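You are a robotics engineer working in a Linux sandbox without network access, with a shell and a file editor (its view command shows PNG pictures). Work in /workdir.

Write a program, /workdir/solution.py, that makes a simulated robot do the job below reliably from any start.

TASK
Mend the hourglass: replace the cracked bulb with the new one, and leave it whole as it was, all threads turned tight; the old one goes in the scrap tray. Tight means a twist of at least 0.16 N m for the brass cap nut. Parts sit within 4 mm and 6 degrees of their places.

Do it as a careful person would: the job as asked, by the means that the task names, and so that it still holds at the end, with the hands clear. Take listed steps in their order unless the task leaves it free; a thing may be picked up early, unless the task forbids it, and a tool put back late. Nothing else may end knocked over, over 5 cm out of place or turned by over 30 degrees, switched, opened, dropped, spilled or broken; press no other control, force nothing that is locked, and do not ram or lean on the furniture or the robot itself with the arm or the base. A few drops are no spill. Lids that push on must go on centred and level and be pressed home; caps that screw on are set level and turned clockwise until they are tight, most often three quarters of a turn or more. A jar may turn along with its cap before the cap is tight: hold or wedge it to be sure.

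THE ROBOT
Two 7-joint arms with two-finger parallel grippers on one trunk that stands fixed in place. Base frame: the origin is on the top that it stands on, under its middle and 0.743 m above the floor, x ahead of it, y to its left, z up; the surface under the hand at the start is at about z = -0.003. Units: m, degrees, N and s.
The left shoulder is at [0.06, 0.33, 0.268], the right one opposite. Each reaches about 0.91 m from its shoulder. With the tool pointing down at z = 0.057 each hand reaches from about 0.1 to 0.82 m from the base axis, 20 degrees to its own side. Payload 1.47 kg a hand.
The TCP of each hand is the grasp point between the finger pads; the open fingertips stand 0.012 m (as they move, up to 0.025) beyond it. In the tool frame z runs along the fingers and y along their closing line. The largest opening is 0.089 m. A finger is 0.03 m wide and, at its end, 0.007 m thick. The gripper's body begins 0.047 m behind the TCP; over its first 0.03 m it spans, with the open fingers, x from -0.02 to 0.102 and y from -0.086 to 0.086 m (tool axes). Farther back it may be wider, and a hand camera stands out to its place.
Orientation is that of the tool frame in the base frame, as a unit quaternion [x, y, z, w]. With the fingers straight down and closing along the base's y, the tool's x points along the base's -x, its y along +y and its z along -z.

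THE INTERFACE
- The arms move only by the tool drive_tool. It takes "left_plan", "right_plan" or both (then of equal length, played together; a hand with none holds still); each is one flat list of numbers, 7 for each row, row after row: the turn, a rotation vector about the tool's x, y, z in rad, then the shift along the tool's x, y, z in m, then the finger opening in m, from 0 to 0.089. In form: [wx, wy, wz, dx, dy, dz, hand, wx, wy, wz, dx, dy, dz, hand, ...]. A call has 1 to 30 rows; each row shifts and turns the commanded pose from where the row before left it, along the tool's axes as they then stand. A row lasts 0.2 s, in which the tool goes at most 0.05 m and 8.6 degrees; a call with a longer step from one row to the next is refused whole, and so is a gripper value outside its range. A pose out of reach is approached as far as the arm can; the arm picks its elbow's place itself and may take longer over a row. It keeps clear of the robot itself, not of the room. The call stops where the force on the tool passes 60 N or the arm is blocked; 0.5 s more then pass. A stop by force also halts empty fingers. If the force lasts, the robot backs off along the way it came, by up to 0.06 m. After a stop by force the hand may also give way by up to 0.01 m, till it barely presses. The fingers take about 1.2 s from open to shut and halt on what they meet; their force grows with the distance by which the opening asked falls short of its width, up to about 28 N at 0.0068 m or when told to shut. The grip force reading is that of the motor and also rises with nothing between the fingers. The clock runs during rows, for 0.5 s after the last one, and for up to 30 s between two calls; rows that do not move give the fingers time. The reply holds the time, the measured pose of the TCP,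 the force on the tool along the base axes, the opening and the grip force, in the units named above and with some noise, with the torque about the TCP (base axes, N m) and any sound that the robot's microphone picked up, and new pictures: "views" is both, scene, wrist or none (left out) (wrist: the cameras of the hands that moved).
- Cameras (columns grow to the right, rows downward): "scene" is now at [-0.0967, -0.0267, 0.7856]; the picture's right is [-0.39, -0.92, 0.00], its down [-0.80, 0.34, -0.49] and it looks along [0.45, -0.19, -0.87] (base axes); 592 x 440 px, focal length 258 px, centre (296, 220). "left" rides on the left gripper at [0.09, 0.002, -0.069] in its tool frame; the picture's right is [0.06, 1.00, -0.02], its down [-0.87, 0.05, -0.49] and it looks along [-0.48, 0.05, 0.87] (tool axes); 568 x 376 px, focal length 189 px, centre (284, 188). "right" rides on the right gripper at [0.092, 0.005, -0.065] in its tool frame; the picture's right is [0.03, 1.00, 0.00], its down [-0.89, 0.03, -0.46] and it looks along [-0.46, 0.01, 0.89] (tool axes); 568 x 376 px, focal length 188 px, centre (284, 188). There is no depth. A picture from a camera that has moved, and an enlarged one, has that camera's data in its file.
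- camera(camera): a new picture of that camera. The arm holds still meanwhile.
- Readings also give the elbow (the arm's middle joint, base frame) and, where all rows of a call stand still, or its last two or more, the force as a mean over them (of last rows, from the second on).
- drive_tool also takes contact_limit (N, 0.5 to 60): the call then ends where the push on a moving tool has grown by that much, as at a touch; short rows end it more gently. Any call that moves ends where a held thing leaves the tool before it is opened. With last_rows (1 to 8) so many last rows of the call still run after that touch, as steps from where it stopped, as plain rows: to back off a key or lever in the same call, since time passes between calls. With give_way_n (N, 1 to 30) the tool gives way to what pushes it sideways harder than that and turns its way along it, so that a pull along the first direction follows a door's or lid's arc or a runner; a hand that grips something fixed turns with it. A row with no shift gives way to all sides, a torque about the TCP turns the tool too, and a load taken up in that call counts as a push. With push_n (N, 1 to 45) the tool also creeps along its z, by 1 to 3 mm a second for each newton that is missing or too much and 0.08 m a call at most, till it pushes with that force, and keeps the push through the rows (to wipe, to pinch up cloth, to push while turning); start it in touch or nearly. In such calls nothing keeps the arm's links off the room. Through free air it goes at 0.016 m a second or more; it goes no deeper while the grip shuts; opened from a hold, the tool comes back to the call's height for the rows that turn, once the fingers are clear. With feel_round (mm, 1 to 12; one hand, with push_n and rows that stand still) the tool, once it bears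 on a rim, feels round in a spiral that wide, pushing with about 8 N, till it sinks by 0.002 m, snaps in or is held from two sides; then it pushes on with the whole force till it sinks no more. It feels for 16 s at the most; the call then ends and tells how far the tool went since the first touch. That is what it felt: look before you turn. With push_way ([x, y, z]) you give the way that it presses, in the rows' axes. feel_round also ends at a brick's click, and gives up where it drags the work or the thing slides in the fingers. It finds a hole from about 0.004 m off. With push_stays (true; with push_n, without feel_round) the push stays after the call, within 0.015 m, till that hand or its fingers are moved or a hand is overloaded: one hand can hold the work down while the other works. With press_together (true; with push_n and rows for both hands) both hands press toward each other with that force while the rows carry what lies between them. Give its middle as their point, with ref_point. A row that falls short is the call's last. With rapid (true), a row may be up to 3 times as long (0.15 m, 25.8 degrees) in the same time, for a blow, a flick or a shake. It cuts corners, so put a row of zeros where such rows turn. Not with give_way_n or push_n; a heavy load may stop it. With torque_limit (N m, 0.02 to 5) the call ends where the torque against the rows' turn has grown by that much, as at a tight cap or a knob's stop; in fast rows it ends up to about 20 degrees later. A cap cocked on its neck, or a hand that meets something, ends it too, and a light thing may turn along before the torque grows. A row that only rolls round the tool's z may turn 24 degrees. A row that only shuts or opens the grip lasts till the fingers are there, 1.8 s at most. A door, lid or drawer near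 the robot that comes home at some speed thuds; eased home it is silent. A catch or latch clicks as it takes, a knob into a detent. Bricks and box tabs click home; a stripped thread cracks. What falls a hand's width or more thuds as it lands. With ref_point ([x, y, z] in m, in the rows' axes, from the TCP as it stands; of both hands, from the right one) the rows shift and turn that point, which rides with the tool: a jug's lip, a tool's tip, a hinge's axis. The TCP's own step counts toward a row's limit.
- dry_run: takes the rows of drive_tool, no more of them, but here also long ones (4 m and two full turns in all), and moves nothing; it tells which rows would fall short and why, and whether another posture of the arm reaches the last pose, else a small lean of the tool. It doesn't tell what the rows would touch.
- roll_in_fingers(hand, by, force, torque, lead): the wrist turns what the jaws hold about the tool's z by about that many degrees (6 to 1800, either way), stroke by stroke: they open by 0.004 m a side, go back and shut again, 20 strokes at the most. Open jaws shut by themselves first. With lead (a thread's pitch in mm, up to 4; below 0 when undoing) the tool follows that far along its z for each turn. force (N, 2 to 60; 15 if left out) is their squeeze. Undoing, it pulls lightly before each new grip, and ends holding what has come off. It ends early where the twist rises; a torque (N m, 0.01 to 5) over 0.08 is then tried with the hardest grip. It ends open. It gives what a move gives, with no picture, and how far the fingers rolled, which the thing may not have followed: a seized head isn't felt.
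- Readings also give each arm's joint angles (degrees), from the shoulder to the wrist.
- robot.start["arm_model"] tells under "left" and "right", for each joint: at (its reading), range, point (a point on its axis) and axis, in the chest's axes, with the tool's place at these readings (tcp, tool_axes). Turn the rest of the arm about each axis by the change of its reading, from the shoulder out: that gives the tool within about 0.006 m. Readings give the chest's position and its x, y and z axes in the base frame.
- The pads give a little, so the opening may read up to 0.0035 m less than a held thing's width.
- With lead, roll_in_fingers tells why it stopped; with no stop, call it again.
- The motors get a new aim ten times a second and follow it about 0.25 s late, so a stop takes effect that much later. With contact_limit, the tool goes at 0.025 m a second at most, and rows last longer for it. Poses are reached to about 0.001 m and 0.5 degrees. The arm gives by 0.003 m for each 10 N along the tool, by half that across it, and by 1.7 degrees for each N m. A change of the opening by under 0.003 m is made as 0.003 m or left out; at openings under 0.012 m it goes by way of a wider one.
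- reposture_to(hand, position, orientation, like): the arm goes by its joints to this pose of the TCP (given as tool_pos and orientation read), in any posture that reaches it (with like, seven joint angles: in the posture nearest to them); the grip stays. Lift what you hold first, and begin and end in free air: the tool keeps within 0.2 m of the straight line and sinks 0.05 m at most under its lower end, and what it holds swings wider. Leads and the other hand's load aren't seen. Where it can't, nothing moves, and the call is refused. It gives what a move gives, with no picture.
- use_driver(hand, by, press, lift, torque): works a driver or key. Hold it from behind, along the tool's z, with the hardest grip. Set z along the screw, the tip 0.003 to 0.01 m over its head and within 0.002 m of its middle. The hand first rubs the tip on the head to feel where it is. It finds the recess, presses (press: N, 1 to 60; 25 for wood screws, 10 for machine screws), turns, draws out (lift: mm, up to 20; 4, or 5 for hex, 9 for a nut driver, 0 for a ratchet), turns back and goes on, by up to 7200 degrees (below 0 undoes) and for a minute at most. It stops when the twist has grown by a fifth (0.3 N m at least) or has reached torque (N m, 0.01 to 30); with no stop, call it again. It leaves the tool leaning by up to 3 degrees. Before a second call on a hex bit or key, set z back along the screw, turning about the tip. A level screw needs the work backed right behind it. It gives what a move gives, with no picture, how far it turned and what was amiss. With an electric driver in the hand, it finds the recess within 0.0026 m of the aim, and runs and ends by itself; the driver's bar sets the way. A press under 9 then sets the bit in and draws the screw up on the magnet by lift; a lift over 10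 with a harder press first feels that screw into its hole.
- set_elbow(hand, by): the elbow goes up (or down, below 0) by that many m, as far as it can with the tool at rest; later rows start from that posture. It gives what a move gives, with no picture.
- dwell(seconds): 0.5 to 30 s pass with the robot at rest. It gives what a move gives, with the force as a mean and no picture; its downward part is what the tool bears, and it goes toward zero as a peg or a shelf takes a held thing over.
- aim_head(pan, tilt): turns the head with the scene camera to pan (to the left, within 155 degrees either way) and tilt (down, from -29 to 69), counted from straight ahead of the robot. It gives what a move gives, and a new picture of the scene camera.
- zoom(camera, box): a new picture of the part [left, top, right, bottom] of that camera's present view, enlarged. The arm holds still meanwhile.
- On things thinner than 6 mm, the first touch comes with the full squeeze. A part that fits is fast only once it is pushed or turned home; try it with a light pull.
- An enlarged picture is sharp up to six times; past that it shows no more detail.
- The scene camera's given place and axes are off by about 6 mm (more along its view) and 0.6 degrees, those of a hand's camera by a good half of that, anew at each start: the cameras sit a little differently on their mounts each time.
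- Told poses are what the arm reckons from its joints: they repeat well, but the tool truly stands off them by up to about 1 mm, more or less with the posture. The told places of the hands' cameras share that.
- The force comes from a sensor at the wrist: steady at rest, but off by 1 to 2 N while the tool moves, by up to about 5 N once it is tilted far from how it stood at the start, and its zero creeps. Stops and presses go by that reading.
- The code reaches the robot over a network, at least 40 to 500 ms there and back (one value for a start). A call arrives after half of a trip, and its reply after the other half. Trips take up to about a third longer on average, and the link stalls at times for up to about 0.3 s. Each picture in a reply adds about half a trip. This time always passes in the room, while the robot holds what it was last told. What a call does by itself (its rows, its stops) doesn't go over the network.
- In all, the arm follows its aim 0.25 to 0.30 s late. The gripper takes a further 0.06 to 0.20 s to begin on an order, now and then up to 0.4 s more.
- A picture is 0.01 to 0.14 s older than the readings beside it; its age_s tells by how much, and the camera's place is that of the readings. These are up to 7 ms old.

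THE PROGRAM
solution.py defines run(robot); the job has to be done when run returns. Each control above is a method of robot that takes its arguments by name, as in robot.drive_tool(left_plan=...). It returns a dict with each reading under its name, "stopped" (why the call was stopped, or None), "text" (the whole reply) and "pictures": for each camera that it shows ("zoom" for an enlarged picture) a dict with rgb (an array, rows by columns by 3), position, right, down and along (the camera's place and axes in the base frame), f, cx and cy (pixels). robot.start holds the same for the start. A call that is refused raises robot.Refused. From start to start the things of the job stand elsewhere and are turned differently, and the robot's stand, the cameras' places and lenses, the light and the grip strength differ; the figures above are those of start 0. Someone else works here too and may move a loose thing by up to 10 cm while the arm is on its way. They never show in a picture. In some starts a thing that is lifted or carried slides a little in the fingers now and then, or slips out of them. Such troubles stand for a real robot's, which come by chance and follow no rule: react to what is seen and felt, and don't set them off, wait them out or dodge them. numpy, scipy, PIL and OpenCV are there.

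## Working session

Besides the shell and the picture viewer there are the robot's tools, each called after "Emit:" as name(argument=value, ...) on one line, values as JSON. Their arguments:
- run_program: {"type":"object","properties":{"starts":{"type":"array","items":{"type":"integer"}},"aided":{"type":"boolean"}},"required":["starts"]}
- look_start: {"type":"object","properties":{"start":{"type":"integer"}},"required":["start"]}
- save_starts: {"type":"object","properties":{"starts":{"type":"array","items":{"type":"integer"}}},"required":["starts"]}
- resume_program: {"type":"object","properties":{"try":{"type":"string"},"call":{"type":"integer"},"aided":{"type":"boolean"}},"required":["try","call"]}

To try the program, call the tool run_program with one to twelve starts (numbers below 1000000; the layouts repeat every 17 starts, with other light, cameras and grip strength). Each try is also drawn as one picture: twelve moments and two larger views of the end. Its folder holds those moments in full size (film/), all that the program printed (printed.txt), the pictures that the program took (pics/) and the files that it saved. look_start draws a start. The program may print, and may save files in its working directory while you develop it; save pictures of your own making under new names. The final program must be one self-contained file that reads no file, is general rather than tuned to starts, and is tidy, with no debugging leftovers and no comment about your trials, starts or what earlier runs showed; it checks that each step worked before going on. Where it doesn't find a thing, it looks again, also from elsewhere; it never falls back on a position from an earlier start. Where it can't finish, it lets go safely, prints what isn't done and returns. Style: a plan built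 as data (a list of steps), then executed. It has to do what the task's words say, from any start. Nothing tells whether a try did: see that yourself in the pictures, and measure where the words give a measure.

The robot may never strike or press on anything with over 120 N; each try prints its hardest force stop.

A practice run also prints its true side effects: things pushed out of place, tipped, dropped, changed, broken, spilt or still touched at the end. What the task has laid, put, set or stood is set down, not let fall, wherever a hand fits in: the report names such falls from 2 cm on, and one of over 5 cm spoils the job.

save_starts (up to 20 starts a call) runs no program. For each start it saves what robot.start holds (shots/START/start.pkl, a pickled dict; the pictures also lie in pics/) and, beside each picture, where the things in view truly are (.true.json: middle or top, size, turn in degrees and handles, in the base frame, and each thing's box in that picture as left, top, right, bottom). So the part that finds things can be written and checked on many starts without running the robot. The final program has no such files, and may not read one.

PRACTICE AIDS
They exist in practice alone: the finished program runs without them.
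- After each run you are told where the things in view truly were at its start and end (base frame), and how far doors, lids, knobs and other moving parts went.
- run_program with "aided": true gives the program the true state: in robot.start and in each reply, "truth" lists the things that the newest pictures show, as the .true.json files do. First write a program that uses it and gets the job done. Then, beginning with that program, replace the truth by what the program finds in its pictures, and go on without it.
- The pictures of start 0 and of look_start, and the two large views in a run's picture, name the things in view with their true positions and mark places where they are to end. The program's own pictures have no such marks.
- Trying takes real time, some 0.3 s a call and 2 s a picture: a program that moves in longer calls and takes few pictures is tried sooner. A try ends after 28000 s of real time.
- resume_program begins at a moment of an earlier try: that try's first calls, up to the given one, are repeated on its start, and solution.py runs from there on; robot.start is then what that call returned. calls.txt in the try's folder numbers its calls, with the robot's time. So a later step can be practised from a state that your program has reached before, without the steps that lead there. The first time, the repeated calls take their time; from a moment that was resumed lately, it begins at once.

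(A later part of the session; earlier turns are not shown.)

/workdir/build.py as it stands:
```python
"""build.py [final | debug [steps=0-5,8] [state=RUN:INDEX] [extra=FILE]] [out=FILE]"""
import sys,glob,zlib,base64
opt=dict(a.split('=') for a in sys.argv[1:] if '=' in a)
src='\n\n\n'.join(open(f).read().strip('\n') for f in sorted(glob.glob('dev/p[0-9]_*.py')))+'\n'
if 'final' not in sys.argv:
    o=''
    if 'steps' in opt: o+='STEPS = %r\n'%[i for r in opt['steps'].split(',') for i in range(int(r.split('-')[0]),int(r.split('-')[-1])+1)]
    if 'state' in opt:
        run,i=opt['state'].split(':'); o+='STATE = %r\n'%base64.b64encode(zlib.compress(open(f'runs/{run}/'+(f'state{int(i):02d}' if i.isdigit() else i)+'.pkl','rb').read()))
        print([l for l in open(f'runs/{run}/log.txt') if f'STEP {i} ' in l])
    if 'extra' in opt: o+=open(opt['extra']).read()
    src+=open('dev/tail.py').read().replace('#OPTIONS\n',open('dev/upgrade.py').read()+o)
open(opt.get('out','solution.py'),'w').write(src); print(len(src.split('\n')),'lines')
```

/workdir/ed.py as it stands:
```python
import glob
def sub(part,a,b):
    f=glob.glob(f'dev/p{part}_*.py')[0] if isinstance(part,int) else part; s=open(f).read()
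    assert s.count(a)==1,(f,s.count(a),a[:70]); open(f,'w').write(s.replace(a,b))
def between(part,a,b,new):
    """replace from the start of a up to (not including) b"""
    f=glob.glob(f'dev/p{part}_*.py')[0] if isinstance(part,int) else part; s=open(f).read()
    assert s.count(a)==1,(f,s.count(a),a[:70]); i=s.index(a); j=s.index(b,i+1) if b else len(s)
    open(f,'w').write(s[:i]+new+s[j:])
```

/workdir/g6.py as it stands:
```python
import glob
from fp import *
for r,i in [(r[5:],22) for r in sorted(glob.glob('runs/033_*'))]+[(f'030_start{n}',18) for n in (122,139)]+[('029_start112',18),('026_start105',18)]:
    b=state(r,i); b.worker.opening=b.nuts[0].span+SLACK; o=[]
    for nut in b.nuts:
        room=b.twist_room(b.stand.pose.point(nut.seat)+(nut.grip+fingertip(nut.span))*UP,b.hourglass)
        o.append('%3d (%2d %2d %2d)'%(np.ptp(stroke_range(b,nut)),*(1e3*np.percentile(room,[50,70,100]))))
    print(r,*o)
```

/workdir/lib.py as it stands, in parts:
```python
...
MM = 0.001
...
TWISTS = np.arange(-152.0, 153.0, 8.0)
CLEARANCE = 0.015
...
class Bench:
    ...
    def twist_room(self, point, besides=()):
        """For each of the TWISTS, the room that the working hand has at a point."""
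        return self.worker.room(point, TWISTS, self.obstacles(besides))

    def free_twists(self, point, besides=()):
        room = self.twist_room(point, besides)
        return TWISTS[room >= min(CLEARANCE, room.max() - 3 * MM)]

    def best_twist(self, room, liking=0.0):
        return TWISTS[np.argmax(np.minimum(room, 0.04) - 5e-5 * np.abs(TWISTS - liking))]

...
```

```bash
cd /workdir && cat dev/p8_steps.py
```

```text
# ---------------------------------------------------------------- getting ready

NO_WAY = 10.0                          # the awkwardness of a place where there may be no table


def survey(bench):
    """Find everything on the table roughly, with both hands' cameras and the head's."""
    arms = sorted((bench.worker, bench.helper), key=lambda arm: abs(arm.position[1]))
    for arm in arms:
        arm.rise(CEILING)
        arm.reposture(LOOKOUT)
    bench.overview = [bench.link.scene_view(), *(arm.view() for arm in arms)]
    for swing in (0, 40, 20):
        for arm in arms if swing else ():
            arm.reposture(LOOKOUT + swing * np.eye(7)[0])
            bench.overview.append(arm.view())
            arm.reposture(LOOKOUT)
        for thing in bench.things.values():
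            thing.pose = None
        if all([bench.spot(thing, bench.overview, grid(*thing.area, thing.step, bench.table))
                for thing in bench.on_table]):
            break
    for thing in (bench.stand, bench.new_bulb, bench.tray):
        if not thing.pose:
            raise Trouble(f'the {thing.name} is nowhere to be seen')
    strips = grid((0.2, -0.9), (0.5, 0.9), 0.02, bench.table).reshape(16, -1, 3)
    table = strips[0, bench.bare(strips).mean(0) > 0.4, 1]
    walls = [drum(5.0, 2.0, at=(0.2, y)) for y in (table.min(initial=-0.4) - 5.1, table.max(initial=0.4) + 5.1)]
    bench.fixtures = np.vstack([MAST, *walls])


def move_efforts(bench, places, arm, other):
    """For each place, how awkward it is to bring the stand there and to have an arm work on it."""
    start = bench.stand.pose.origin
    way = start + np.array([0, 1 / 3, 2 / 3, 1])[:, None, None] * (places - start)
    spacing = gap(placed(bench.stand.bulk, way, 0), bench.bodies(bench.hourglass))
    radius, distance = apart(places, arm.shoulder), apart(places, start)
    wants = [0.25 - apart(places, other.shoulder), 0.27 - radius, radius - arm.reach(0.31) + 0.04,
             0.205 - apart(places, MAST[0]), 3 * (np.minimum(spacing[0], 0.04) - spacing.min(0))]
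    unknown = (distance > STAND_RADIUS + 0.04) & ~bench.bare(places)
    beyond = apart(places, np.clip(places[:, :2], *WORK_AREA)) > 0
    return distance + 0.05 * (distance > MM) + 5 * np.maximum(wants, 0).sum(0) + NO_WAY * (unknown | beyond)


def work_place(bench, arm, other):
    """The nearest place for the stand at which an arm has room to work, and how awkward that is."""
    places = around(bench.stand.pose.origin, 0.17, 0.01)
    effort = move_efforts(bench, places, arm, other)
    stretch = sum(max(abs(apart(thing.pose.origin, arm.shoulder) - 0.42) - 0.22, 0)
                  for thing in (bench.new_bulb, bench.tray))
    return places[effort.argmin()], effort.min() + 20 * stretch + 0.1 * apart(bench.tray.pose.origin, arm.shoulder)


def choose_arms(bench):
    """Give the work to the arm that is better placed, and fold the other one out of its way."""
    pair = bench.worker, bench.helper
    bench.worker, bench.helper = min(pair, pair[::-1], key=lambda arms: work_place(bench, *arms)[1])
    helper = bench.helper
    work = np.vstack([drum(0.17, 0.7, at=thing.pose.origin) for thing in (bench.stand, bench.new_bulb, bench.tray)])

    def hindrance(joints):
        crowding = np.maximum(0.15 - gap(helper.chain.body(joints)[:, None], work), 0)
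        return (helper.room_on_way(joints, bench.bodies()) < 0.02) + (crowding ** 2).sum() + 2e-5 * np.abs(joints).sum()

    helper.rest = min((np.array([turn, -20, swing - turn, 100, 0, 100, 0.0])
                       for turn in (0, 60, 115) for swing in (0, -25, -50)), key=hindrance)
    helper.reposture(helper.rest)


def calibrate(bench):
    """Find the stand's size and pose exactly, and with them how the hand's camera is mounted."""
    arm, stand, plate = bench.worker, bench.stand, bench.plate
    if not (bench.seek(stand, 0.13) or bench.seek(stand, 0.35)):
        raise Trouble('the stand is nowhere to be seen')
    arm.mount_error = np.zeros(6)
    views = bench.views_from(stand.top + LOOK_HEIGHT * UP, 4, stand.pose.point(stand.detail[:, POINT]), 0.012)
    rough, poses = stand.pose, []
    places, sizes = around(rough.origin, 0.024, 2 * MM), np.arange(0.9, 1.11, 0.015) / rough.scale
    for view in views:
        stand.pose, _ = search([view], copies(plate.outline, plate.seat), rough, places, 2 * MM, sizes=sizes)
        poses.append(bench.match(stand, [view], 2 * MM, any_turn=True)[0])
    slopes = np.vstack([np.hstack([np.eye(3), -view.tool.axes[:, :2]]) for view in views] + [0.15 * np.eye(5)[3:]])
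    tops = [pose.point(STUD_TOP * UP) for pose in poses]
    solution = np.linalg.lstsq(slopes, np.concatenate([*tops, (0, 0)]), rcond=None)[0]
    for view in views:
        view.correct([*solution[3:], 0, 0, 0, 0])
    yaw = heading(toward(3 * np.array([pose.yaw for pose in poses])).sum(0)) / 3
    pose = Pose(solution[:3], turned(yaw * UP), np.mean([pose.scale for pose in poses])).shifted(-STUD_TOP * UP)
    pose, score = fit(views, stand.detail, pose, z=8 * MM, yaw=2, scale=0.03, mount=(3 * MM, 3 * MM, 0, 0.4, 0.4, 0.4))
    bench.place_stand(pose)
    if score < 0.35:
        raise Trouble('the top of the hourglass does not show clearly')

    knob = plate.top
    top = bench.touch(knob)
    table = bench.touch(at_height(bench.free_places(0.02, fingertip(0.0))[0], pose.origin[2] + top - knob[2]))
    scale = (top - table) / (PLATE_SEAT + KNOB_TOP)
    if abs(scale - pose.scale) > 0.05:
        raise Trouble('the hourglass does not feel as tall as it looks')
    camera = np.mean([(view.origin - knob) @ view.tool.axes for view in views], axis=0)
    arm.mount_error = views[0].error + np.pad((scale / pose.scale - 1) * camera + (knob[2] - top) * UP, (0, 3))
    bench.table, bench.home = table, Pose(at_height(pose.origin, table), pose.axes, scale)
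    for thing in (stand, *bench.parts):
        thing.sizes = (scale,)
    for thing in bench.on_table:
        thing.pose = thing.pose and thing.pose.upright(table)
    bench.place_stand(bench.home)


def shift_stand(bench, goal):
    """Carry the whole hourglass to a pose by its knob or, where the grip does not bear it, slide it there."""
    arm, stand, plate = bench.worker, bench.stand, bench.plate
    height = 0.02
    drift = np.zeros(3)                # how far from its aim it comes down, as the hand sags under it
    for leeway in np.array([2.5, 3, 3.5, 3.5, 5, 10]) * MM:
        way, turn = goal.origin - drift - stand.pose.origin, wrap(goal.yaw - stand.pose.yaw)
        if apart(goal.origin, stand.pose.origin) < leeway and abs(turn) < 3:
            return
        arm.opening = plate.span + SLACK
        there = TWISTS + arm.azimuth(plate.grasp) + turn - arm.azimuth(plate.grasp + way)
        room = np.minimum(bench.twist_room(plate.grasp, bench.hourglass),
                          arm.room(plate.grasp + way, there, bench.obstacles(bench.hourglass)))
        askew = np.abs(toward(TWISTS + arm.azimuth(plate.grasp)) @ way)
        bench.reach_for(plate, bench.best_twist(np.minimum(room, 0.02) - 0.1 * askew - (np.abs(there) > TWISTS[-1])))
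        arm.close_on(plate)
        start, held = arm.tool, stand.pose.seen_from(arm.tool)
        for share, lift, step in ((0, height, 4 * MM), (1, height, 8 * MM), (1, 0.0, 2 * MM)):
            hand = Pose(start.origin + share * way + lift * UP, turned(share * turn * UP) @ start.axes)
            if arm.play(arm.rows_through(arm.line(hand, step))):
                break
        if not arm.pinches(plate):
            height = 0.4 * height
        bench.place_stand(arm.tool.carrying(held).upright(bench.table))
        aimed = stand.pose.origin
        bench.leave(plate)
        bench.find_stand()
        drift += 0.7 * np.clip(stand.pose.origin - aimed - drift, -0.01, 0.01)
    raise Trouble('the stand does not stay where it is put')


def make_room(bench):
    """Where the stand is too close to the robot for the hand to turn over it, move it out."""
    pose = bench.stand.pose
    if apart(work_place(bench, bench.worker, bench.helper)[0], pose.origin) > MM:
        bench.seek(bench.new_bulb, 0.13)
        bench.find_stand()
        shift_stand(bench, Pose(work_place(bench, bench.worker, bench.helper)[0], pose.axes, pose.scale))


def put_back(bench):
    bench.find_stand()
    shift_stand(bench, bench.home)


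# ---------------------------------------------------------------- nuts

SNUG, TIGHT, FIRM = 0.09, 0.18, 0.26   # twists in N m
LEAN = 50                              # how far from upright the hand that holds the stand leans
PECKS = np.vstack([np.zeros(3), ring(1.5 * MM, 0.0, 6)])


def stroke_range(bench, nut):
    """The widest range of twists through which the hand can turn over a nut's post."""
    seat = bench.stand.pose.point(nut.seat)
    free = bench.free_twists(seat + (nut.grip + fingertip(nut.span)) * UP, bench.hourglass)
    run = max(np.split(free, np.flatnonzero(np.diff(free) > 9) + 1), key=len)
    if len(run) < 5:
        raise Trouble(f'the hand has no room to turn the {nut.name}')
    return run[0], run[-1]


def stroke(bench, nut, start, end, rate=ROW_ROLL, **options):
    """Grip a nut anew at one twist and turn it to another; tells whether the twist stopped it."""
    arm = bench.worker
    if arm.opening == 0.0:
        arm.play(arm.fingers(nut.span + SLACK) + arm.roll(start - arm.twist))
        seen = bench.glance(bench.stand, 0.01)
        if not seen:
            raise Trouble('the stand is no longer where it was seen')
        if apart(seen.point(nut.seat), arm.position) < SLACK / 2:    # the nut is still between the fingers
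            bench.place_stand(seen)
            arm.settle(arm.pose_for(at_height(0.6 * nut.grasp + 0.4 * arm.position, nut.grasp[2]), start))
    start = arm.twist
    stopped = arm.play(arm.fingers(0.0) + arm.roll(end - start, max((end - start) / 360 * PITCH, -nut.rise), rate),
                       **options)
    if not arm.pinches(nut):
        nut.mounted, nut.lost = False, True
        raise Trouble(f'the fingers lost the {nut.name}')
    nut.rise = float(np.clip(nut.rise + (arm.twist - start) / 360 * PITCH, 0, THREAD))
    bench.place_stand(bench.stand.pose)
    return 'torque' in (stopped or '')


def is_threaded(arm):
    """Tell by a light pull whether the nut in the fingers is on its thread."""
    return arm.creep(arm.position[2] + 0.012, 2.5, MM)


def carry_nut(arm, nut):
    """Note that a nut has come up off its stud with the fingers."""
    nut.pose = nut.pose.upright(nut.pose.origin[2] + arm.position[2] - nut.grasp[2])
    arm.carry(nut)


def reach_for_nut(bench, nut, sweep):
    """Bring the fingers around a nut on its stud, ready for a stroke by an angle; gives the stroke's two twists."""
    bench.worker.opening = nut.span + SLACK
    low, high = stroke_range(bench, nut)
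    start, end = (low + high + np.sign([-sweep, sweep]) * min(abs(sweep), 0.8 * (high - low))) / 2
    bench.go(nut.grasp + 0.04 * UP, start)
    seen = bench.glance(bench.stand, 0.02)
    if not seen:
        bench.find_stand()
        raise Trouble('the stand is no longer where it was seen')
    bench.place_stand(seen)
    bench.reach_for(nut, start)
    return start, end


def loosen_nut(bench, nut):
    """Undo a nut by a little. Where the stand turns along, the other hand holds it for the next try."""
    start, end = reach_for_nut(bench, nut, 40)
    before = bench.stand.pose.yaw
    stroke(bench, nut, start, end)
    bench.leave(nut)
    bench.find_stand()
    if wrap(bench.stand.pose.yaw - before) > 0.6 * (end - start):
        hold_stand(bench)
        raise Trouble(f'the stand turns along with the {nut.name}')


def take_off_nut(bench, nut):
    arm = bench.worker
    if not is_mounted(bench, nut):
        return
    bench.find_stand()
    arm.opening = nut.span + SLACK
    low, high = stroke_range(bench, nut)
    bench.reach_for(nut, low)
    for _ in range(int(3600 / (high - low))):
        stroke(bench, nut, low, high)
        if nut.rise > THREAD * 0.6 and not is_threaded(arm):
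            carry_nut(arm, nut)
            return lay_aside(bench)
    raise Trouble(f'the {nut.name} does not come off')


def start_nut(bench, nut):
    """Set a nut on its stud and turn it till the thread takes it."""
    arm = bench.worker
    bench.pick(nut)
    low, high = stroke_range(bench, nut)
    for peck in PECKS:
        if -3 * MM < bench.lower(bench.stand.pose.point(nut.seat) + THREAD * UP + peck, high, 0.017) < 5 * MM:
            arm.play([arm.row(shift=(0, 0, MM))] + arm.roll(low - high, (low - high) / 360 * PITCH))
            if is_threaded(arm):
                arm.load, nut.mounted, nut.rise = None, True, THREAD - PITCH / 2
                return bench.place_stand(bench.stand.pose)
    raise Trouble(f'the {nut.name} does not take the thread')


def put_on_nut(bench, nut):
    """Run a nut part of the way down its stud, well short of where it could take the stand along."""
    arm = bench.worker
    bench.find_stand()
    mounted = is_mounted(bench, nut)
    arm.opening = nut.span + SLACK
    low, high = stroke_range(bench, nut)
    if mounted:
        bench.reach_for(nut, high)
        arm.close_on(nut)
    else:
        start_nut(bench, nut)
    for _ in range(int(np.ceil((nut.rise - THREAD / 2) / PITCH * 360 / (high - low)))):
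        stroke(bench, nut, high, low, torque_limit=SNUG)
    if not is_threaded(arm):
        carry_nut(arm, nut)
        raise Trouble(f'the {nut.name} does not stay on the thread')
    bench.leave(nut)


def screw_down_nut(bench, nut):
    start, end = reach_for_nut(bench, nut, -240)
    for _ in range(int(2400 / (start - end))):
        if stroke(bench, nut, start, end, 12, torque_limit=SNUG):
            bench.leave(nut)
            return check_seated(bench, nut)
    raise Trouble(f'the {nut.name} does not run down')


def hold_poses(bench, pose):
    """Ways for the helper to lean its fingertips on the base of the stand in that pose, best first."""
    helper, worker = bench.helper, bench.worker
    worker.opening = bench.nuts[0].span + SLACK
    grasps = [pose.point(nut.seat) + (nut.grip + fingertip(nut.span)) * UP for nut in bench.nuts]
    things = bench.bodies(bench.hourglass)
    fixed = np.vstack([things, worker.body[:-5]])
    crowd = np.vstack([things, drum(STAND_RADIUS * pose.scale, bench.plate.top[2], at=pose.origin)])
    options = []
    for middle, aside, side in product((60, 180, 300), range(-56, 57, 16), (-90, 90)):
        out = pose.yaw + middle + aside
        along, across = -np.sin(np.radians(LEAN)) * toward(out) - np.cos(np.radians(LEAN)) * UP, toward(out + side)
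        axes = np.column_stack([across, np.cross(along, across), along])
        near = pose.point(0.05 * toward(middle) + BASE_TOP * UP) + 0.013 * UP - fingertip(0) * along
        way = [Pose(near + 0.05 * toward(out) + rise * UP, axes) for rise in (0.22, 0.03)] + [Pose(near, axes)]
        swing = helper.azimuth(near - 0.25 * along) * helper.chain.spindles[0, 2]
        seeds = [np.array([swing, 0, 0, 140, bend, 55, roll]) for bend in (-55, 0, 55) for roll in range(-120, 121, 60)]
        nearest = max(seeds, key=lambda seed: (helper.chain.forward(seed)[0].axes * axes).sum())
        low = helper.chain.solve(way[-1], nearest)
        high = None if low is None else helper.chain.solve(way[0], low)
        if high is None or low[3] > 168 or abs(low[2]) > 60:
            continue
        body = helper.chain.body(low)[3:]
        room = min(gap(body, fixed), gap(body[-6:], helper.body[:1]), helper.room_on_way(high, crowd),
                   *(np.percentile(worker.room(grasp, TWISTS, body), 65) for grasp in grasps))
        if room > CLEARANCE / 2:
            options.append((min(room, 0.06) - 2e-4 * abs(aside) - 2e-3 * max(low[3] - 155, 0), high, way))
    return [option[1:] for option in sorted(options, key=lambda option: -option[0])]


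def turn_to_helper(bench):
    """Turn the stand, and move it if need be, till the helper can get at its base."""
    pose = bench.stand.pose
    places = around(pose.origin, 0.09, 0.03)
    efforts = move_efforts(bench, places, bench.worker, bench.helper)
    for place, turn in product(places[np.argsort(efforts)[:min(14, np.sum(efforts < NO_WAY))]], (30, -30, 60)):
        goal = Pose(place, turned(turn * UP) @ pose.axes, pose.scale)
        if len(hold_poses(bench, goal)) > 1:
            return shift_stand(bench, goal)


def step_back(bench):
    arm = bench.worker
    bench.go(arm.chain.forward(LOOKOUT)[0].origin, 0)


def hold_stand(bench):
    """Press the stand down on the table with the other hand, so that it cannot turn along."""
    helper = bench.helper
    release_stand(bench)
    bench.find_stand()
    options = hold_poses(bench, bench.stand.pose)
    step_back(bench)
    helper.play(helper.fingers(0.0))
    for joints, way in options[:6]:
        try:
            helper.reposture(joints)
        except Trouble:
            continue
        if helper.can_follow(way[1:]):
            bench.way_out = way[1::-1]
            helper.move(helper.line(way[1], 0.025))
            helper.move(helper.line(way[2], 0.015))
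            helper.creep(way[2].origin[2] - 0.016, 3, 2 * MM)
            idle = helper.reading('force')[2]
            helper.play([helper.row()] * 5, push_n=20, push_way=-UP @ helper.tool.axes, push_stays=True)
            if helper.reading('force')[2] - idle < 10:
                raise Trouble('the fingers do not bear on the base')
            return
        helper.reposture(helper.rest)
    bench.find_stand()
    turn_to_helper(bench)
    raise Trouble('the other hand does not get to the base')


def release_stand(bench):
    helper = bench.helper
    if bench.way_out:
        step_back(bench)
        with suppress(Trouble):
            helper.move(helper.line(Pose(helper.position + 0.025 * UP, helper.tool.axes), 4 * MM))
        while bench.way_out:
            helper.move(helper.line(bench.way_out[0], 0.025))
            bench.way_out.pop(0)
        helper.reposture(helper.rest)


def tighten_nut(bench, nut):
    """Turn a seated nut on slowly, well past the twist asked for, and test it with a new grip."""
    arm = bench.worker
    start, end = reach_for_nut(bench, nut, -90)
    for attempt in range(12):
        firm = stroke(bench, nut, start, end, 4, torque_limit=FIRM)
        if (firm or attempt % 3 == 2) and stroke(bench, nut, (3 * start + end) / 4, end, 4, torque_limit=TIGHT):
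            arm.play(arm.roll(-8, rate=4))
            return bench.leave(nut)
    raise Trouble(f'the {nut.name} does not get tight')


# ---------------------------------------------------------------- loose parts

def take_off(bench, part):
    if is_mounted(bench, part):
        bench.find_stand()
        bench.pick(part)
        lay_aside(bench)


def find_tray(bench):
    if not (bench.seek(bench.tray, 0.13) or bench.seek(bench.tray, 0.35)):
        raise Trouble('the scrap tray is nowhere to be seen')


def scrap(bench, bulb):
    """Stand the cracked bulb in the tray or, where it has fallen over, lay it there lengthwise."""
    arm, tray = bench.worker, bench.tray
    find_tray(bench)
    floor = tray.pose.point(4 * MM * UP)
    if bulb.mounted:
        bench.find_stand()
    else:
        locate(bench, bulb)
    if is_handy(bench, bulb):
        bench.pick(bulb)
    else:
        gather(bench, bulb)
    if not bulb.askew:
        bench.set_down(floor, [tray])
    elif not any(lay_down(bench, floor, twist, 0.0)
                 for twist in sorted(arm.twist_for(floor, tray.pose.yaw + np.array([0, 180])), key=abs)):
        raise Trouble(f'the hand does not get the {bulb.name} over the scrap tray')


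def check_scrapped(bench, bulb):
    find_tray(bench)
    locate(bench, bulb)
    if (np.abs((bulb.middle - bench.tray.pose.origin) @ bench.tray.pose.axes)[:2] > (0.055, 0.028)).any():
        scrap(bench, bulb)
        raise Trouble(f'the {bulb.name} does not stay in the scrap tray')


def check_seated(bench, part):
    """See that a part that was just put in sits in its place."""
    seat = bench.stand.pose.point(part.seat)
    pose = bench.measure(part)
    if pose is None:
        raise Trouble(f'the {part.name} does not show in its place')
    if part in bench.nuts:
        part.rise = max(pose.origin[2] - seat[2], 0.0) * (pose.origin[2] - seat[2] > 2 * MM)
        seated = not part.rise
    else:
        part.pose = pose
        seated = part.mounted = apart(pose.origin, seat) < 3 * MM and abs(pose.origin[2] - seat[2]) < 3 * MM
    if not seated:
        raise Trouble(f'the {part.name} does not sit in its place')


def plate_twist(bench):
    """A twist for picking up the plate that leaves the hand room to turn its holes onto the studs."""
    arm, stand, plate = bench.worker, bench.stand, bench.plate
    over = stand.pose.point(plate.seat) + 0.04 * UP
    there = arm.twist_for(over, TWISTS + arm.azimuth(plate.grasp) + stand.pose.yaw - plate.pose.yaw)
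    room = np.minimum(bench.twist_room(plate.grasp, [plate]),
                      arm.room(over, there, bench.obstacles([plate, *bench.hourglass])))
    return bench.best_twist(room - (np.abs(there) > 136))


def put_in(bench, part):
    """Fetch the new bulb, the collar or the plate and let it down into its place."""
    arm, stand = bench.worker, bench.stand
    if not part.mounted and (part.lost or not is_handy(bench, part)):
        retrieve(bench, part)
    bench.find_stand()
    seat = stand.pose.point(part.seat)
    if part is bench.collar and not part.mounted:
        seat = at_height((bench.measure(bench.new_bulb) or stand.pose).origin, seat[2])
    if part is bench.new_bulb and not part.mounted:
        bench.seek(part, 0.13)
    if is_mounted(bench, part):
        return check_seated(bench, part)
    keyed = part is bench.plate
    bench.pick(part, plate_twist(bench) if keyed else None)
    for peck in PECKS:
        twist = arm.twist_for(seat, arm.tool.yaw + stand.pose.yaw - part.pose.yaw) if keyed else bench.frame_twist()
        if -6 * MM < bench.lower(seat + peck, twist, stand.top[2] + 0.013 - seat[2], 7 if keyed else 4) < 3 * MM:
            arm.let_go()
            part.mounted = True
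            bench.leave(part)
            return check_seated(bench, part)
    raise Trouble(f'the {part.name} does not go into its place')


# ---------------------------------------------------------------- the plan

@dataclass(frozen=True)
class Step:
    words: str
    action: callable
    thing: str = None
    needed: bool = True                # whether the job ends where this step fails

    def __str__(self):
        return self.words.format(self.thing)


ATTEMPTS = 6

PLAN = [
    Step('look over the table', survey),
    Step('choose the working arm', choose_arms),
    Step('measure the hourglass', calibrate),
    Step('make room to work', make_room, needed=False),
    *(Step('loosen the {}', loosen_nut, name, needed=False) for name in NUT_NAMES),
    Step('let go of the stand', release_stand),
    *(Step('take off the {}', take_off_nut, name) for name in NUT_NAMES),
    Step('take off the {}', take_off, 'top plate'),
    Step('take off the {}', take_off, 'cork collar'),
    Step('put the {} in the scrap tray', scrap, 'cracked bulb'),
    Step('see that the {} stays in the tray', check_scrapped, 'cracked bulb', needed=False),
    Step('put in the {}', put_in, 'new bulb'),
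    Step('put on the {}', put_in, 'cork collar'),
    Step('put on the {}', put_in, 'top plate'),
    *(Step('put on the {}', put_on_nut, name) for name in NUT_NAMES),
    Step('hold the stand', hold_stand),
    *(Step('screw down the {}', screw_down_nut, name, needed=False) for name in NUT_NAMES),
    *(Step('tighten the {}', tighten_nut, name, needed=False) for name in NUT_NAMES),
    Step('let go of the stand', release_stand),
    Step('put the hourglass back in its place', put_back, needed=False),
    Step('take the hands away', step_back),
]

RETREAT = [
    Step('free the working hand', free_hand),
    Step('let down what it still holds', let_down),
    Step('let go of the stand', release_stand),
    Step('take the hands away', step_back),
]


def perform(bench, step):
    """Try a step several times, with the hand freed in between; gives the last trouble, or None."""
    things = [bench.things[step.thing]] if step.thing else []
    trouble = None
    bench.worker.barred.clear()
    for _ in range(ATTEMPTS):
        try:
            if trouble:
                free_hand(bench)
            step.action(bench, *things)
            return None
        except Exception as latest:    # whatever goes wrong, the hands still have to let go safely
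            trouble = latest
    return trouble


def run(robot):
    bench, undone = Bench(robot), []
    for index, step in enumerate(PLAN):
        trouble = perform(bench, step)
        if trouble:
            print(f'Could not {step}, because {trouble}.')
            undone += PLAN[index:] if step.needed else [step]
            for way_out in RETREAT if step.needed else RETREAT[:2]:
                perform(bench, way_out)
            if step.needed:
                break
    print('Not done: ' + '; '.join(map(str, undone)) + '.' if undone else 'The hourglass is mended.')
```

```bash
cd /workdir && cat dev/p7_fallen.py; cat dev/x5.py; cat dev/tail.py
```

```text
# ---------------------------------------------------------------- parts that have fallen or were moved

SLANTS = 0, -15, -25                   # how the hand may lean to get in beside something tall


def rests(part, views, places, step, colours=()):
    """For each way in which a part may lie, its best pose on the places and the match; best first."""
    found = []
    for tilt in part.tilts:
        count = int(5 * part.extent * abs(np.sin(np.radians(tilt))) / step) + 1
        for yaw in np.arange(count) * 360 / count:
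            pose = part.resting(tipped(yaw, tilt))
            found.append(search(views, part.outline, pose, places + pose.origin, step, colours=colours))
    return sorted(found, key=lambda rest: -rest[1])


def footholds(bench, part, middle):
    """Places around a point on which a part may rest: on the table and on the flat things there."""
    places, exact = around(at_height(middle, bench.table), 0.18, part.step), part is not bench.plate
    flats = bench.bodies([thing for thing in bench.things.values() if thing.core is None], exact)
    decks = [places[apart(places, flat) < flat[2]] + (flat[4] - bench.table) * UP
             for flat in flats[len(bench.fixtures):] if flat[2] > 0.015]
    places = np.unique(np.vstack([places, *decks]), axis=0)
    taken = np.vstack([bench.bodies([part], exact), bench.worker.body[:1], bench.helper.body[:1]])
    return places[gap(placed(drum(4 * MM, 0.01, MM), places, 0), taken) > 0]


def examine(bench, part):
    """Tell from close by whether a part is where it was spotted, and note how it lies."""
    floor, step = part.bottom, 0.6 * part.step
    look = at_height(floor, max(bench.skyline(part), floor[2] + part.height) + LOOK_HEIGHT)
    views = bench.views_from(look, 2, part.middle[None], part.extent + 0.012)
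    fits = [fit(views, part.outline, pose, z=3 * MM, tilt=3, yaw=6, spread=step)
            for pose, _ in rests(part, views, around(floor, 0.011, step), step)[:24]]
    part.pose, score = max(fits, key=lambda rest: rest[1])
    if part.askew:
        return score > 0.36
    part.pose = part.pose.upright(floor[2] if abs(part.pose.origin[2] - floor[2]) < 3 * MM else part.pose.origin[2])
    return bench.confirm(part, any_turn=True)


def back_in_seat(bench, part):
    """Tell whether a part that was lost over the stand has fallen into its own place there."""
    play = THREAD * (part in bench.nuts)
    seat = bench.stand.pose.shifted(part.seat + play * UP)
    if apart(part.pose.origin, seat.origin) < 0.05:
        part.pose = seat
        pose = bench.measure(part)
        if pose and np.all(np.abs(pose.origin - seat.origin) < 3 * MM + play * UP):
            part.mounted, part.rise = True, float(np.clip(play + pose.origin[2] - seat.origin[2], 0, play))
            bench.place_stand(bench.stand.pose)
    return part.mounted


def hunt(bench, part, last):
    """Search the table for a part, first around its last place and then farther and farther out."""
    tried, colours = [np.zeros(3)], [colour for colour in part.colours if colour[0] is not WOOD]
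    others = np.array([other.middle for other in bench.parts if not other.lost])
    middles = grid((0.18, -0.55), (0.45, 0.6), 0.22, bench.table)
    middles = middles[apart(middles, bench.worker.shoulder) < 0.75]
    for middle in (last, *middles[np.argsort(apart(middles, last))]):
        with suppress(Trouble):
            views = bench.wide_views(np.clip(middle[:2], *WORK_AREA))
            places = footholds(bench, part, middle)
            for reach, least in ((0.09, 2 * part.sure), *[(0.3, part.sure)] * 3):
                fresh = places[(apart(places[:, None], tried).min(1) > 0.015) & (apart(places, middle) < reach)]
                pose, score = rests(part, views, fresh, part.step, colours)[0]
                if score > least:
                    part.pose = pose
                    tried.append(part.middle)
                    if examine(bench, part) and np.linalg.norm(others - part.middle, axis=1).min() > 0.01:
                        return True
    return False


def locate(bench, part):
    """Find a loose part exactly, wherever and however it lies."""
    last = part.pose
    if part.lost or part.askew or not bench.confirm(part):
        part.lost = True
        if not (back_in_seat(bench, part) or hunt(bench, part, last.origin)):
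            part.pose = last
            raise Trouble(f'the {part.name} is nowhere to be seen')
        alike = [part.pose.axes @ turned(turn * UP) for turn in (0, 120, 240)]
        part.lost, part.pose.axes = False, max(alike, key=lambda axes: axes[:, 0] @ last.axes[:, 0])


def is_handy(bench, part):
    """Whether a part is in its seat, or stands where the hand gets at it from straight above."""
    bench.worker.opening = part.span + SLACK
    return part.mounted or not part.askew and bench.twist_room(part.grasp, [part]).max() > 4 * MM


def approaches(bench, part):
    """Ways for the hand to come down on a part: how good each is, its top and its end."""
    arm, grasp, axis = bench.worker, part.grasp, part.pose.axes[:, 2]
    obstacles, slope = bench.obstacles([part], exact=True), apart(axis, UP)
    for aside, lean in product(range(-180, 180, 180 if part.height * slope > 0.05 else 15), SLANTS):
        axes = downward(heading(axis) + aside, lean)
        goal = Pose(grasp - fingertip(part.span) * (UP + axes[:, 2]) + 0.014 * abs(axes[2, 0]) * UP, axes)
        high = goal.shifted((goal.origin[2] - LEANING_HEIGHT) * UP)
        points = np.linspace(high.origin, goal.origin, 12)
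        twists = arm.twist_for(points, goal.yaw)
        misfit = (2e-5 * abs(aside) + 4 * MM * abs(toward(aside)[1])) * slope + 2e-4 * abs(lean) + 1e-6 * abs(twists[0])
        if np.abs(twists).max() < 160 and arm.reaches(high):
            yield min(arm.room(points, twists, obstacles, lean).min(), 8 * MM) - misfit, high, goal


def clear_around(bench, part):
    """Move the loose parts away that stand next to a part."""
    for other in bench.parts:
        if not (other in (part, bench.old_bulb) or other.mounted) and apart(other.pose.origin, part.grasp) < 0.13:
            locate(bench, other)
            if is_handy(bench, other):
                bench.pick(other)
                lay_aside(bench)


def gather(bench, part):
    """Pick up a part that lies askew or in a tight spot, if possible with the camera toward its top."""
    arm = bench.worker
    arm.opening = part.span + SLACK
    merit, high, goal = max(approaches(bench, part), key=lambda way: way[0], default=(-1, None, None))
    if merit < -0.012:
        clear_around(bench, part)
        raise Trouble(f'the hand does not get at the {part.name}')
    bench.go(high.origin, arm.twist_for(high.origin, goal.yaw))
    arm.move(arm.line(high))
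    arm.settle(high)
    if arm.creep(goal.origin[2], 3, 5 * MM) and arm.position[2] > goal.origin[2] + 4 * MM:
        arm.bar(goal)
        raise Trouble(f'something is in the way of the fingers at the {part.name}')
    arm.play(arm.fingers(0.0))
    arm.lift(part, 0.03)
    arm.unlean()


def can_lean(bench, way, twist):
    """Whether the working arm gets through these poses and keeps clear of everything."""
    arm = bench.worker
    joints = arm.natural_joints(way[0].origin, twist)
    for pose in way:
        joints = arm.chain.solve(pose, joints)
        if joints is None or joints[3] > 168 or abs(joints[2]) > 60:
            return False
        if gap(arm.chain.body(joints)[6:-4], bench.obstacles()[:-1]) < CLEARANCE / 2:
            return False
    return True


def lay_down(bench, place, twist, lean):
    """Let the load down with its middle over a place and the hand leaning, if the arm can."""
    arm, part = bench.worker, bench.worker.load
    hand = arm.pose_for(place, twist, lean)
    goal = place + part.resting(hand.axes @ arm.held.axes).origin - hand.axes @ arm.held.origin
    high = Pose(at_height(goal, LEANING_HEIGHT), hand.axes)
    twist = arm.twist_for(goal, arm.azimuth(place) + twist)
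    way = [arm.pose_for(high.origin, twist, lean / 2), high, Pose(goal + 0.025 * UP, hand.axes)]
    if abs(twist) > TWISTS[-1] or not can_lean(bench, way, twist):
        return False
    bench.go(high.origin, twist)
    if not arm.can_follow([high, Pose(goal, hand.axes)]):
        return False
    for pose in way[1:]:
        arm.move(arm.line(pose, ROW_SHIFT / 2))
    arm.creep(goal[2] - 0.015, 2.5, 1.5 * MM)
    arm.let_go()
    part.lost = True
    arm.creep(arm.position[2] + 0.05, 8, 5 * MM)
    arm.move(arm.line(high, ROW_SHIFT / 2))
    arm.unlean()
    return True


def stand_up(bench):
    """Set the load down in the open, with the hand leaning so that it comes as near upright as may be."""
    arm, part = bench.worker, bench.worker.load
    axis = arm.held.axes[:, 2]
    wanted = wrap(np.degrees(np.arctan2(axis[0], -axis[2])) - 20) + 20
    backward = wanted < -45
    lean = 0.0 if backward else min(wanted, 95 if part.grip > 0.09 else 50)
    places = bench.free_places(part.extent + 0.01, part.grip + fingertip(0.0))[:200:8]
    options = list(product(places, (100, -100, 130, -130) if backward else (70, -70, 100, -100, 35, -35, 0)))
    for place, twist in options:
        room = arm.room(place + (part.grip + 0.02) * UP, twist, bench.obstacles(), lean)
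        if room > CLEARANCE and lay_down(bench, place, twist, lean):
            return
    if not any(lay_down(bench, place, twist, 0.0) for place, twist in options):
        raise Trouble(f'there is no room to lay the {part.name} down')


def lay_aside(bench):
    """Set the load down where it is easy to pick up again."""
    arm = bench.worker
    bench.straighten()
    if arm.load.askew:
        stand_up(bench)
    else:
        bench.set_down(bench.free_places(arm.load.bulk[0, 2], arm.held.origin[2])[0])


def retrieve(bench, part):
    """Find a loose part and, where it lies askew or in a tight spot, stand it up in the open."""
    for _ in range(6):
        locate(bench, part)
        if is_handy(bench, part):
            return
        gather(bench, part)
        lay_aside(bench)
    raise Trouble(f'the {part.name} does not stay upright')


def is_mounted(bench, part):
    """Whether a part is in its place in the stand. A loose one is found and made ready to pick up."""
    if not part.mounted:
        retrieve(bench, part)
    return part.mounted


def free_hand(bench):
    """Get the working hand empty and clear."""
    arm, part = bench.worker, bench.worker.load
    if part:
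        arm.creep(arm.position[2] + 0.02, 8, 3 * MM)
        arm.unlean()
        lay_aside(bench)
        part.lost = True
    arm.let_go()
    arm.unlean()
    with suppress(Trouble):
        arm.rise(LEANING_HEIGHT)


def let_down(bench):
    """As a last resort, lower the load right where it is till it bears, and let go of it."""
    arm = bench.worker
    if arm.load:
        arm.creep(bench.table + fingertip(0.0), 2.5, 4 * MM)
        arm.let_go()
        free_hand(bench)
def _after(bench, i):
    if i != 27: return
    arm = bench.worker; out = []
    for nut in bench.nuts:
      with suppress(Exception):
        arm.opening = nut.span + SLACK
        low, high = stroke_range(bench, nut); mid = (low + high) / 2
        bench.go(nut.grasp + 0.04 * UP, mid)
        bench.place_stand(bench.glance(bench.stand, 0.02) or bench.stand.pose)
        bench.reach_for(nut, mid)
        def ty():
            T = bench.link.readings['truth']
            n = [t for t in T if 'nut' in t['name'] and apart(t['centre'], nut.pose.origin) < .02]; s = [t for t in T if 'plate' in t['name']]
            return n[0]['yaw'] - s[0]['yaw']
        y = ty(); arm.play(arm.fingers(0.0) + arm.roll(45, rate=8)); arm.play(arm.roll(22 - wrap(ty() - y), rate=8)); z = arm.reading('torque')[2]; D = []
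        for k in range(11):
            arm.play(arm.roll(-2) + [arm.row()] * 2); D.append((wrap(ty() - y), arm.reading('torque')[2] - z))
        _log('AUDIT z%.2f' % z, ' '.join('%d/%.0f' % (a, 100 * b) for a, b in D))
      bench.leave(nut)


# ================= DEBUG TAIL
import pickle, base64, zlib, time, traceback, sys, os
_L = open('log.txt', 'w'); _S = dict(n=0, clock=0.0, truth={}, bench=None, pic=0, t0=time.time())
np.set_printoptions(suppress=True, precision=4, linewidth=250)
def _log(*a): print('%4d %6.1f' % (_S['n'], _S['clock']), *a, file=_L, flush=True)
class _Proxy:
    def __init__(s, robot): s._r = robot; s.start = robot.start; s.Refused = robot.Refused
    def __getattr__(s, name):
        def f(**kw):
            who = [fr.name for fr in traceback.extract_stack()[:-2] if fr.name not in ('run', 'perform', '_perform', '_run', '_w', 'play', '<listcomp>', '<genexpr>')][-3:]
            _S['n'] += 1
            try: r = getattr(s._r, name)(**kw)
            except s.Refused as e: _log('REFUSED', name, who, e); raise
            _S['clock'] = r.get('clock', _S['clock'])
            if r.get('pictures'):
                _S['pic'] += 1
                _S['truth'] = r.get('truth') or []
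            side = 'right' if 'right_plan' in kw or kw.get('hand') == 'right' or kw.get('camera') == 'right' else 'left'
            g = lambda k: r.get(side + '_' + k)
            if name == 'dry_run': _log('  dry', r['text'][:300])
            elif name not in ('zoom', 'camera', 'aim_head'):
                yaw = heading(Rotation.from_quat(g('orientation')).as_matrix()[:, 0]); p = np.array(g('tool_pos'))
                extra = {k: v for k, v in r.items() if not k.startswith(('left', 'right', 'chest', 'head', 'truth', 'clock', 'text', 'pict', 'stopped', 'arm_m'))}
                other = r.get(('left' if side == 'right' else 'right') + '_force')
                _log('  .', side[0], '/'.join(who), len(kw.get(side + '_plan', ())) // 7, p, 'tw%.0f' % wrap(yaw - heading(p - [.06, .33 if side == 'left' else -.33, 0])), 'F', g('force'), 'T', g('torque')[2], 'w', g('width'), 'e%.2f' % g('elbow')[2], 'q', np.round(g('joint angles')).astype(int).tolist(), *(['oF', other] if np.abs(other).max() > 3 else []), *([extra] if extra else []), *(['STOP', r['stopped'][8:130]] if r['stopped'] else []))
                if not r['stopped'] and ('short' in r['text'] or 'reach' in r['text']): _log('TEXT', [l[:300] for l in r['text'].split('\n') if 'short' in l or 'reach' in l])
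                if any(w in r['text'] for w in ('sound', 'heard', 'thud', 'crack')): _log('SOUND', [l for l in r['text'].split('\n') if any(w in l for w in ('sound', 'heard', 'thud'))])
            return r
        return f
def _truth(name, pose):
    name = {'stand': 'hourglass stand', 'top plate': 'walnut top plate'}.get(name, 'brass cap nut' if 'nut' in name else name)
    ts = [t for t in _S['truth'] if t['name'] == name and 'centre' in t]
    if not ts or pose is None: return ''
    t = min(ts, key=lambda t: apart(t['centre'], pose.origin))
    return 'err %s yaw %.1f tilt %s' % (((pose.origin - [*t['centre'][:2], t['foot_top_z'][0]]) * 1e3).round(1), wrap(pose.yaw - t['yaw'] - 90, 120), t['tilt'])
def _keep(tag, views, outline, pose):
    d = [dict(jpg=cv2.imencode('.jpg', v.rgb[..., ::-1], [1, 95])[1].tobytes(), f=v.focal, cx=v.centre[0] + .5, cy=v.centre[1] + .5, position=v.told_origin, right=v.told_axes[:, 0], down=v.told_axes[:, 1], along=v.told_axes[:, 2], p=v.tool and v.tool.origin, R=v.tool and v.tool.axes, w=getattr(v, '_w', 0), err=v.error) for v in views]
    with open('fits.pkl', 'ab') as f: pickle.dump(dict(tag=tag, n=_S['n'], views=d, outline=outline.astype(np.float32), pose=(pose.origin, pose.axes, pose.scale), truth=_S['truth']), f)
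_vi = View.__init__
def _vinit(self, picture, tool=None, opening=0.0, *a): _vi(self, picture, tool, opening, *a); self._w = opening
View.__init__ = _vinit
View.__getstate__ = lambda v: {**{k: x for k, x in v.__dict__.items() if k not in ('tone', 'tensors', 'tint', 'rgb')}, 'rgb': cv2.imencode('.jpg', v.rgb, [1, 92])[1]}
def _vset(v, d): v.__dict__.update(d); v.rgb = cv2.imdecode(v.rgb, 1); v.tone = np.log(v.rgb.astype(np.float32) + 25); v.tensors = {}
View.__setstate__ = _vset
_search, _fit = search, fit
def search(views, outline, *a, **k):
    r = _search(views, outline, *a, **k); fr = sys._getframe(1)
    if fr.f_code.co_name == 'spot':
        n = fr.f_locals['thing'].name; _log('spot', n, '%.2f' % r[1], r[0].origin, 's%.2f' % r[0].scale, _truth(n, r[0])); _keep('spot ' + n, views, outline, r[0])
    return r
def _nutlog(fr):
    while fr and fr.f_code.co_name != 'stroke': fr = fr.f_back
    if not fr: return []
    nut = fr.f_locals['nut']; return ['| rise %.1f' % (nut.rise * 1e3), _truth(nut.name, nut.pose)]
def fit(views, outline, pose, **k):
    r = _fit(views, outline, pose, **k); fr = sys._getframe(1); t = fr.f_locals.get('thing'); n = t.name if t else 'stand'
    if 'spread' in k:
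        if r[1] > _S.get('best', (0, 0))[1]: _S['best'] = r + (views,)
        return r
    moved = (r[0].origin - t.pose.origin) * 1e3 if t else np.zeros(3)
    _log('fit', fr.f_code.co_name, n, '%.2f' % r[1], r[0].origin, 'y%.1f t%.1f s%.3f' % (r[0].yaw, r[0].tilt, r[0].scale), 'moved', moved.round(1), _truth(n, r[0]), *_nutlog(fr)); _keep(fr.f_code.co_name + ' ' + n, views, outline, r[0])
    return r
_examine, _rests = examine, rests
def rests(part, views, places, step, *a):
    r = _rests(part, views, places, step, *a)
    if a: _log('sight', part.name, '%.2f' % r[0][1], r[0][0].origin, 't%.0f' % r[0][0].tilt); _keep('sight', views, part.outline, r[0][0])
    return r
def examine(bench, part):
    _S['best'] = (0, 0); ok = _examine(bench, part); p, s, v = _S['best']
    _log('examine', part.name, ok, '%.2f' % s, part.bottom, 't%.0f h%.0f' % (p.tilt, heading(p.axes[:, 2])), _truth(part.name, Pose(part.bottom, np.eye(3)))); _keep('examine', v, part.outline, p)
    return ok
def _tinit(self, *a): Exception.__init__(self, *a); _log('TROUBLE', *a); print('T%d' % _S['n'], str(a[0])[:110])
Trouble.__init__ = _tinit
def _inhand(arm, tag):
    t = arm.load
    if not t or not _S.get('aided'): return
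    t.pose = arm.tool.carrying(arm.held); v = arm.view(t.pose.point(t.outline[:, POINT]), 0.008)
    e = _truth(t.name, Pose(t.bottom, np.eye(3)) if t.askew else t.pose); _log('inhand', tag, t.name, e, 'toolyaw %.0f' % arm.tool.yaw); _keep('inhand ' + tag + ' ' + t.name, [v], t.outline, t.pose)
_carry, _lower = Arm.carry, Bench.lower
def _c(self, thing): _carry(self, thing); _inhand(self, 'grip')
def _w(self, *a):
    r = _lower(self, *a); _log('lowered %.1f' % (r * 1e3)); _inhand(self.worker, 'down'); return r
_let = Arm.let_go
def _lg(self):
    if sys._getframe(1).f_code.co_name == 'lay_down': _inhand(self, 'laid')
    _let(self)
Arm.carry, Bench.lower, Arm.let_go = _c, _w, _lg
class _P(pickle.Pickler):
    def persistent_id(s, o):
        if isinstance(o, _Proxy): return 'robot'
        if isinstance(o, type) and globals().get(o.__name__) is o and o.__name__ != 'Rotation': return o.__name__
class _U(pickle.Unpickler):
    def persistent_load(s, k): return _S['robot'] if k == 'robot' else globals()[k]
_perform = perform
def perform(bench, step):
    i = next((i for i, s in enumerate(_ALL) if s is step), -1)
    if i >= 0:
        _log('STEP', i, step, 'real %.0f' % (time.time() - _S['t0']))
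        with open('state%02d.pkl' % i, 'wb') as f: _P(f).dump((_S['n'], bench))
    def guarded(*a):
        try: step.action(*a)
        except Trouble: raise
        except Exception: _log('CRASH', traceback.format_exc()); print('CRASH', traceback.format_exc()[-250:]); raise
    _S['step'] = i
    r = _perform(bench, Step(step.words, guarded, step.thing))
    if '_after' in globals(): _after(bench, _S['step'])
    return r
_fh = free_hand
def free_hand(bench):
    try: _fh(bench)
    except Trouble: raise
    except Exception: _log('CRASH', traceback.format_exc()); print('CRASH', traceback.format_exc()[-250:]); raise
_ALL = list(PLAN); _run = run; _Bench = Bench
STATE = None; STEPS = None
#OPTIONS
def run(robot):
    global PLAN
    _S['robot'] = p = _Proxy(robot)
    _S['aided'] = 'truth' in robot.start
    if '_pick' in globals(): _pick(robot)
    if STEPS: PLAN = [_ALL[i] for i in STEPS]
    if STATE:
        import io
        _S['n'], b = _U(io.BytesIO(zlib.decompress(base64.b64decode(STATE)))).load()
        _upgrade(b); _Bench.__init__ = lambda s, r: s.__dict__.update(b.__dict__)
    try: _run(p)
    except Exception: _log(traceback.format_exc()); print(traceback.format_exc()[-400:])
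    _log('END real %.0f' % (time.time() - _S['t0']))
```

```bash
cd /workdir && python build.py debug out=lib.py && python g6.py > /tmp/before.txt; python - <<'E'
from ed import *
sub(6,'''    def free_twists(self, point, besides=()):
        room = self.twist_room(point, besides)
        return TWISTS[room >= min(CLEARANCE, room.max() - 3 * MM)]
''','''    def free_twists(self, point, besides=()):
        """The twists that leave the hand its clearance at a point or, in a tight spot, the roomier ones."""
        room = self.twist_room(point, besides)
        enough = np.clip(np.percentile(room, 65), CLEARANCE / 2, CLEARANCE)
        return TWISTS[room >= min(enough, room.max() - 3 * MM)]
''')
E
python build.py debug out=lib.py && python g6.py > /tmp/after.txt; paste /tmp/before.txt <(cut -d' ' -f2- /tmp/after.txt)
```

```text
2199 lines
2201 lines
033_start128 104 (20 22 30) 304 (70 74 80)  96 (19 28 29)	104 (20 22 30) 304 (70 74 80)  96 (19 28 29)
033_start130 304 (69 76 86) 240 (44 49 49) 256 (49 49 49)	304 (69 76 86) 240 (44 49 49) 256 (49 49 49)
033_start140 304 (45 45 55) 304 (82 82 97) 104 (31 34 37)	304 (45 45 55) 304 (82 82 97) 104 (31 34 37)
033_start141 168 (47 47 48) 304 (74 84 88) 104 (10 10 10)	168 (47 47 48) 304 (74 84 88) 104 (10 10 10)
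033_start142 304 (48 48 48) 304 (67 75 85) 136 (42 46 48)	304 (48 48 48) 304 (67 75 85) 136 (42 46 48)
033_start143 304 (49 49 57) 304 (86 86 95) 112 (33 37 49)	304 (49 49 57) 304 (86 86 95) 112 (33 37 49)
033_start144  96 (17 20 24) 304 (70 70 78) 304 (43 44 47)	 96 (17 20 24) 304 (70 70 78) 304 (43 44 47)
033_start145 128 (38 38 38) 304 (59 67 80)  88 (15 29 29)	128 (38 38 38) 304 (59 67 80)  88 (15 29 29)
033_start146 304 (55 55 57) 304 (91 92 97)  32 ( 9  9 23)	304 (55 55 57) 304 (91 92 97)  56 ( 9  9 23)
033_start147 304 (66 67 83) 304 (46 49 49) 256 (49 49 49)	304 (66 67 83) 304 (46 49 49) 256 (49 49 49)
033_start148 112 (17 20 29) 304 (77 78 88) 304 (46 46 49)	112 (17 20 29) 304 (77 78 88) 304 (46 46 49)
033_start149 120 (17 20 35) 304 (72 73 75) 304 (46 46 55)	120 (17 20 35) 304 (72 73 75) 304 (46 46 55)
030_start122 304 (56 57 58) 304 (94 94 100) 112 (16 17 37)	304 (56 57 58) 304 (94 94 100) 112 (16 17 37)
030_start139 304 (56 56 63) 304 (86 86 93)  64 (12 14 32)	304 (56 56 63) 304 (86 86 93)  72 (12 14 32)
029_start112 304 (42 54 56) 304 (86 89 94)  32 ( 7 10 20)	304 (42 54 56) 304 (86 89 94)  48 ( 7 10 20)
026_start105 304 (57 57 57) 304 (94 94 102)  88 (15 15 35)	304 (57 57 57) 304 (94 94 102)  88 (15 15 35)
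```

```bash
cd /workdir && cat tq.py; python tq.py 033
```

```text
import re,sys,glob
for f in sorted(glob.glob(f'runs/{sys.argv[1]}*/log.txt')):
    on=False;o='';tw=0
    for l in open(f):
        if ' STEP ' in l: on='tighten' in l; o+=' ||' if on else ''
        m=re.search(r'tw(-?\d+) F .* T (-?[\d.]+)',l)
        if on and m:
            t=int(m[1])
            if ('tighten_nut/stroke ' in l and t<=tw and ' w 0.03' not in l) or re.search(r'/tighten_nut \d',l) or re.search(r' tighten_nut \d',l): o+=' %d%s%s'%(tw-t,'S' if 'STOP' in l else ':',m[2].replace('0.','.'))
            if 'fit' not in l: tw=t
        if on and 'fit match stand' in l: o+=' y%s'%re.search(r' y(-?[\d.]+)',l)[1] if 'Y' in sys.argv else ''
    print(f[14:-8],o)
128  || 89:.16 89:.21 90:.18 15S-.02 7:.18 || 90:.06 90:.01 91:.05 2S-.02 8:.16 || 77:.17 78:.19 76:.16 8S-.05 7:.23
130  || 90:.1 90:.09 90:.06 28S-.07 8:.18 || 89S-.02 11S-.07 8:.17 || 8S.05 21S-.04 8:.16
140  || 90:.08 90:.08 90:.08 0S-.02 7:.17 || 90:.13 90:.11 90:.08 7S-.06 8:.19 || 83:.07 83:.02 84:.0 19S-.05 8:.17
141  || 15S-.11 1S-.08 7:.19 || 25S-.05 1S-.07 8:.24 || 24S-.07 1S-.1 7:.26
142  || 7S-.19 1S-.22 7:.25 || 8S-.25 1S-.21 7:.33 || 10S-.15 1S-.19 7:.19
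143  || 24S-.02 1S-.02 7:.19 || 27S-.02 1S-.05 7:.24 || 46S-.03 17S-.12 7:.23
144  || 76:.01 78:.0 78:.0 25S-.1 7:.15 || 90:.08 90:.15 90:.15 5S-.11 8:.15 || 90:-.05 90:-.05 90:-.05 3S-.13 8:.06
145  || 26S-.19 3S-.23 7:.3 || 31S-.2 8S-.19 7:.32 || 31S-.12 14S-.22 7:.28
146  || 51S-.03 23S-.12 8:.2 || 42S-.04 15S-.08 8:.25 || 25:.17 24:.18 24:.14 5S-.08 8:.17
147  || 9S-.15 1S-.06 7:.16 || 13S-.12 0S-.16 7:.22 || 10S-.11 1S-.2 7:.28
148  || 17S-.03 1S-.02 7:.24 || 32S-.06 6S-.12 7:.28 || 38S-.04 11S-.07 7:.27
149  || 38S-.05 10S-.13 7:.27 || 21S-.08 1S-.03 8:.23 || 25S-.04 1S-.11 7:.2
```

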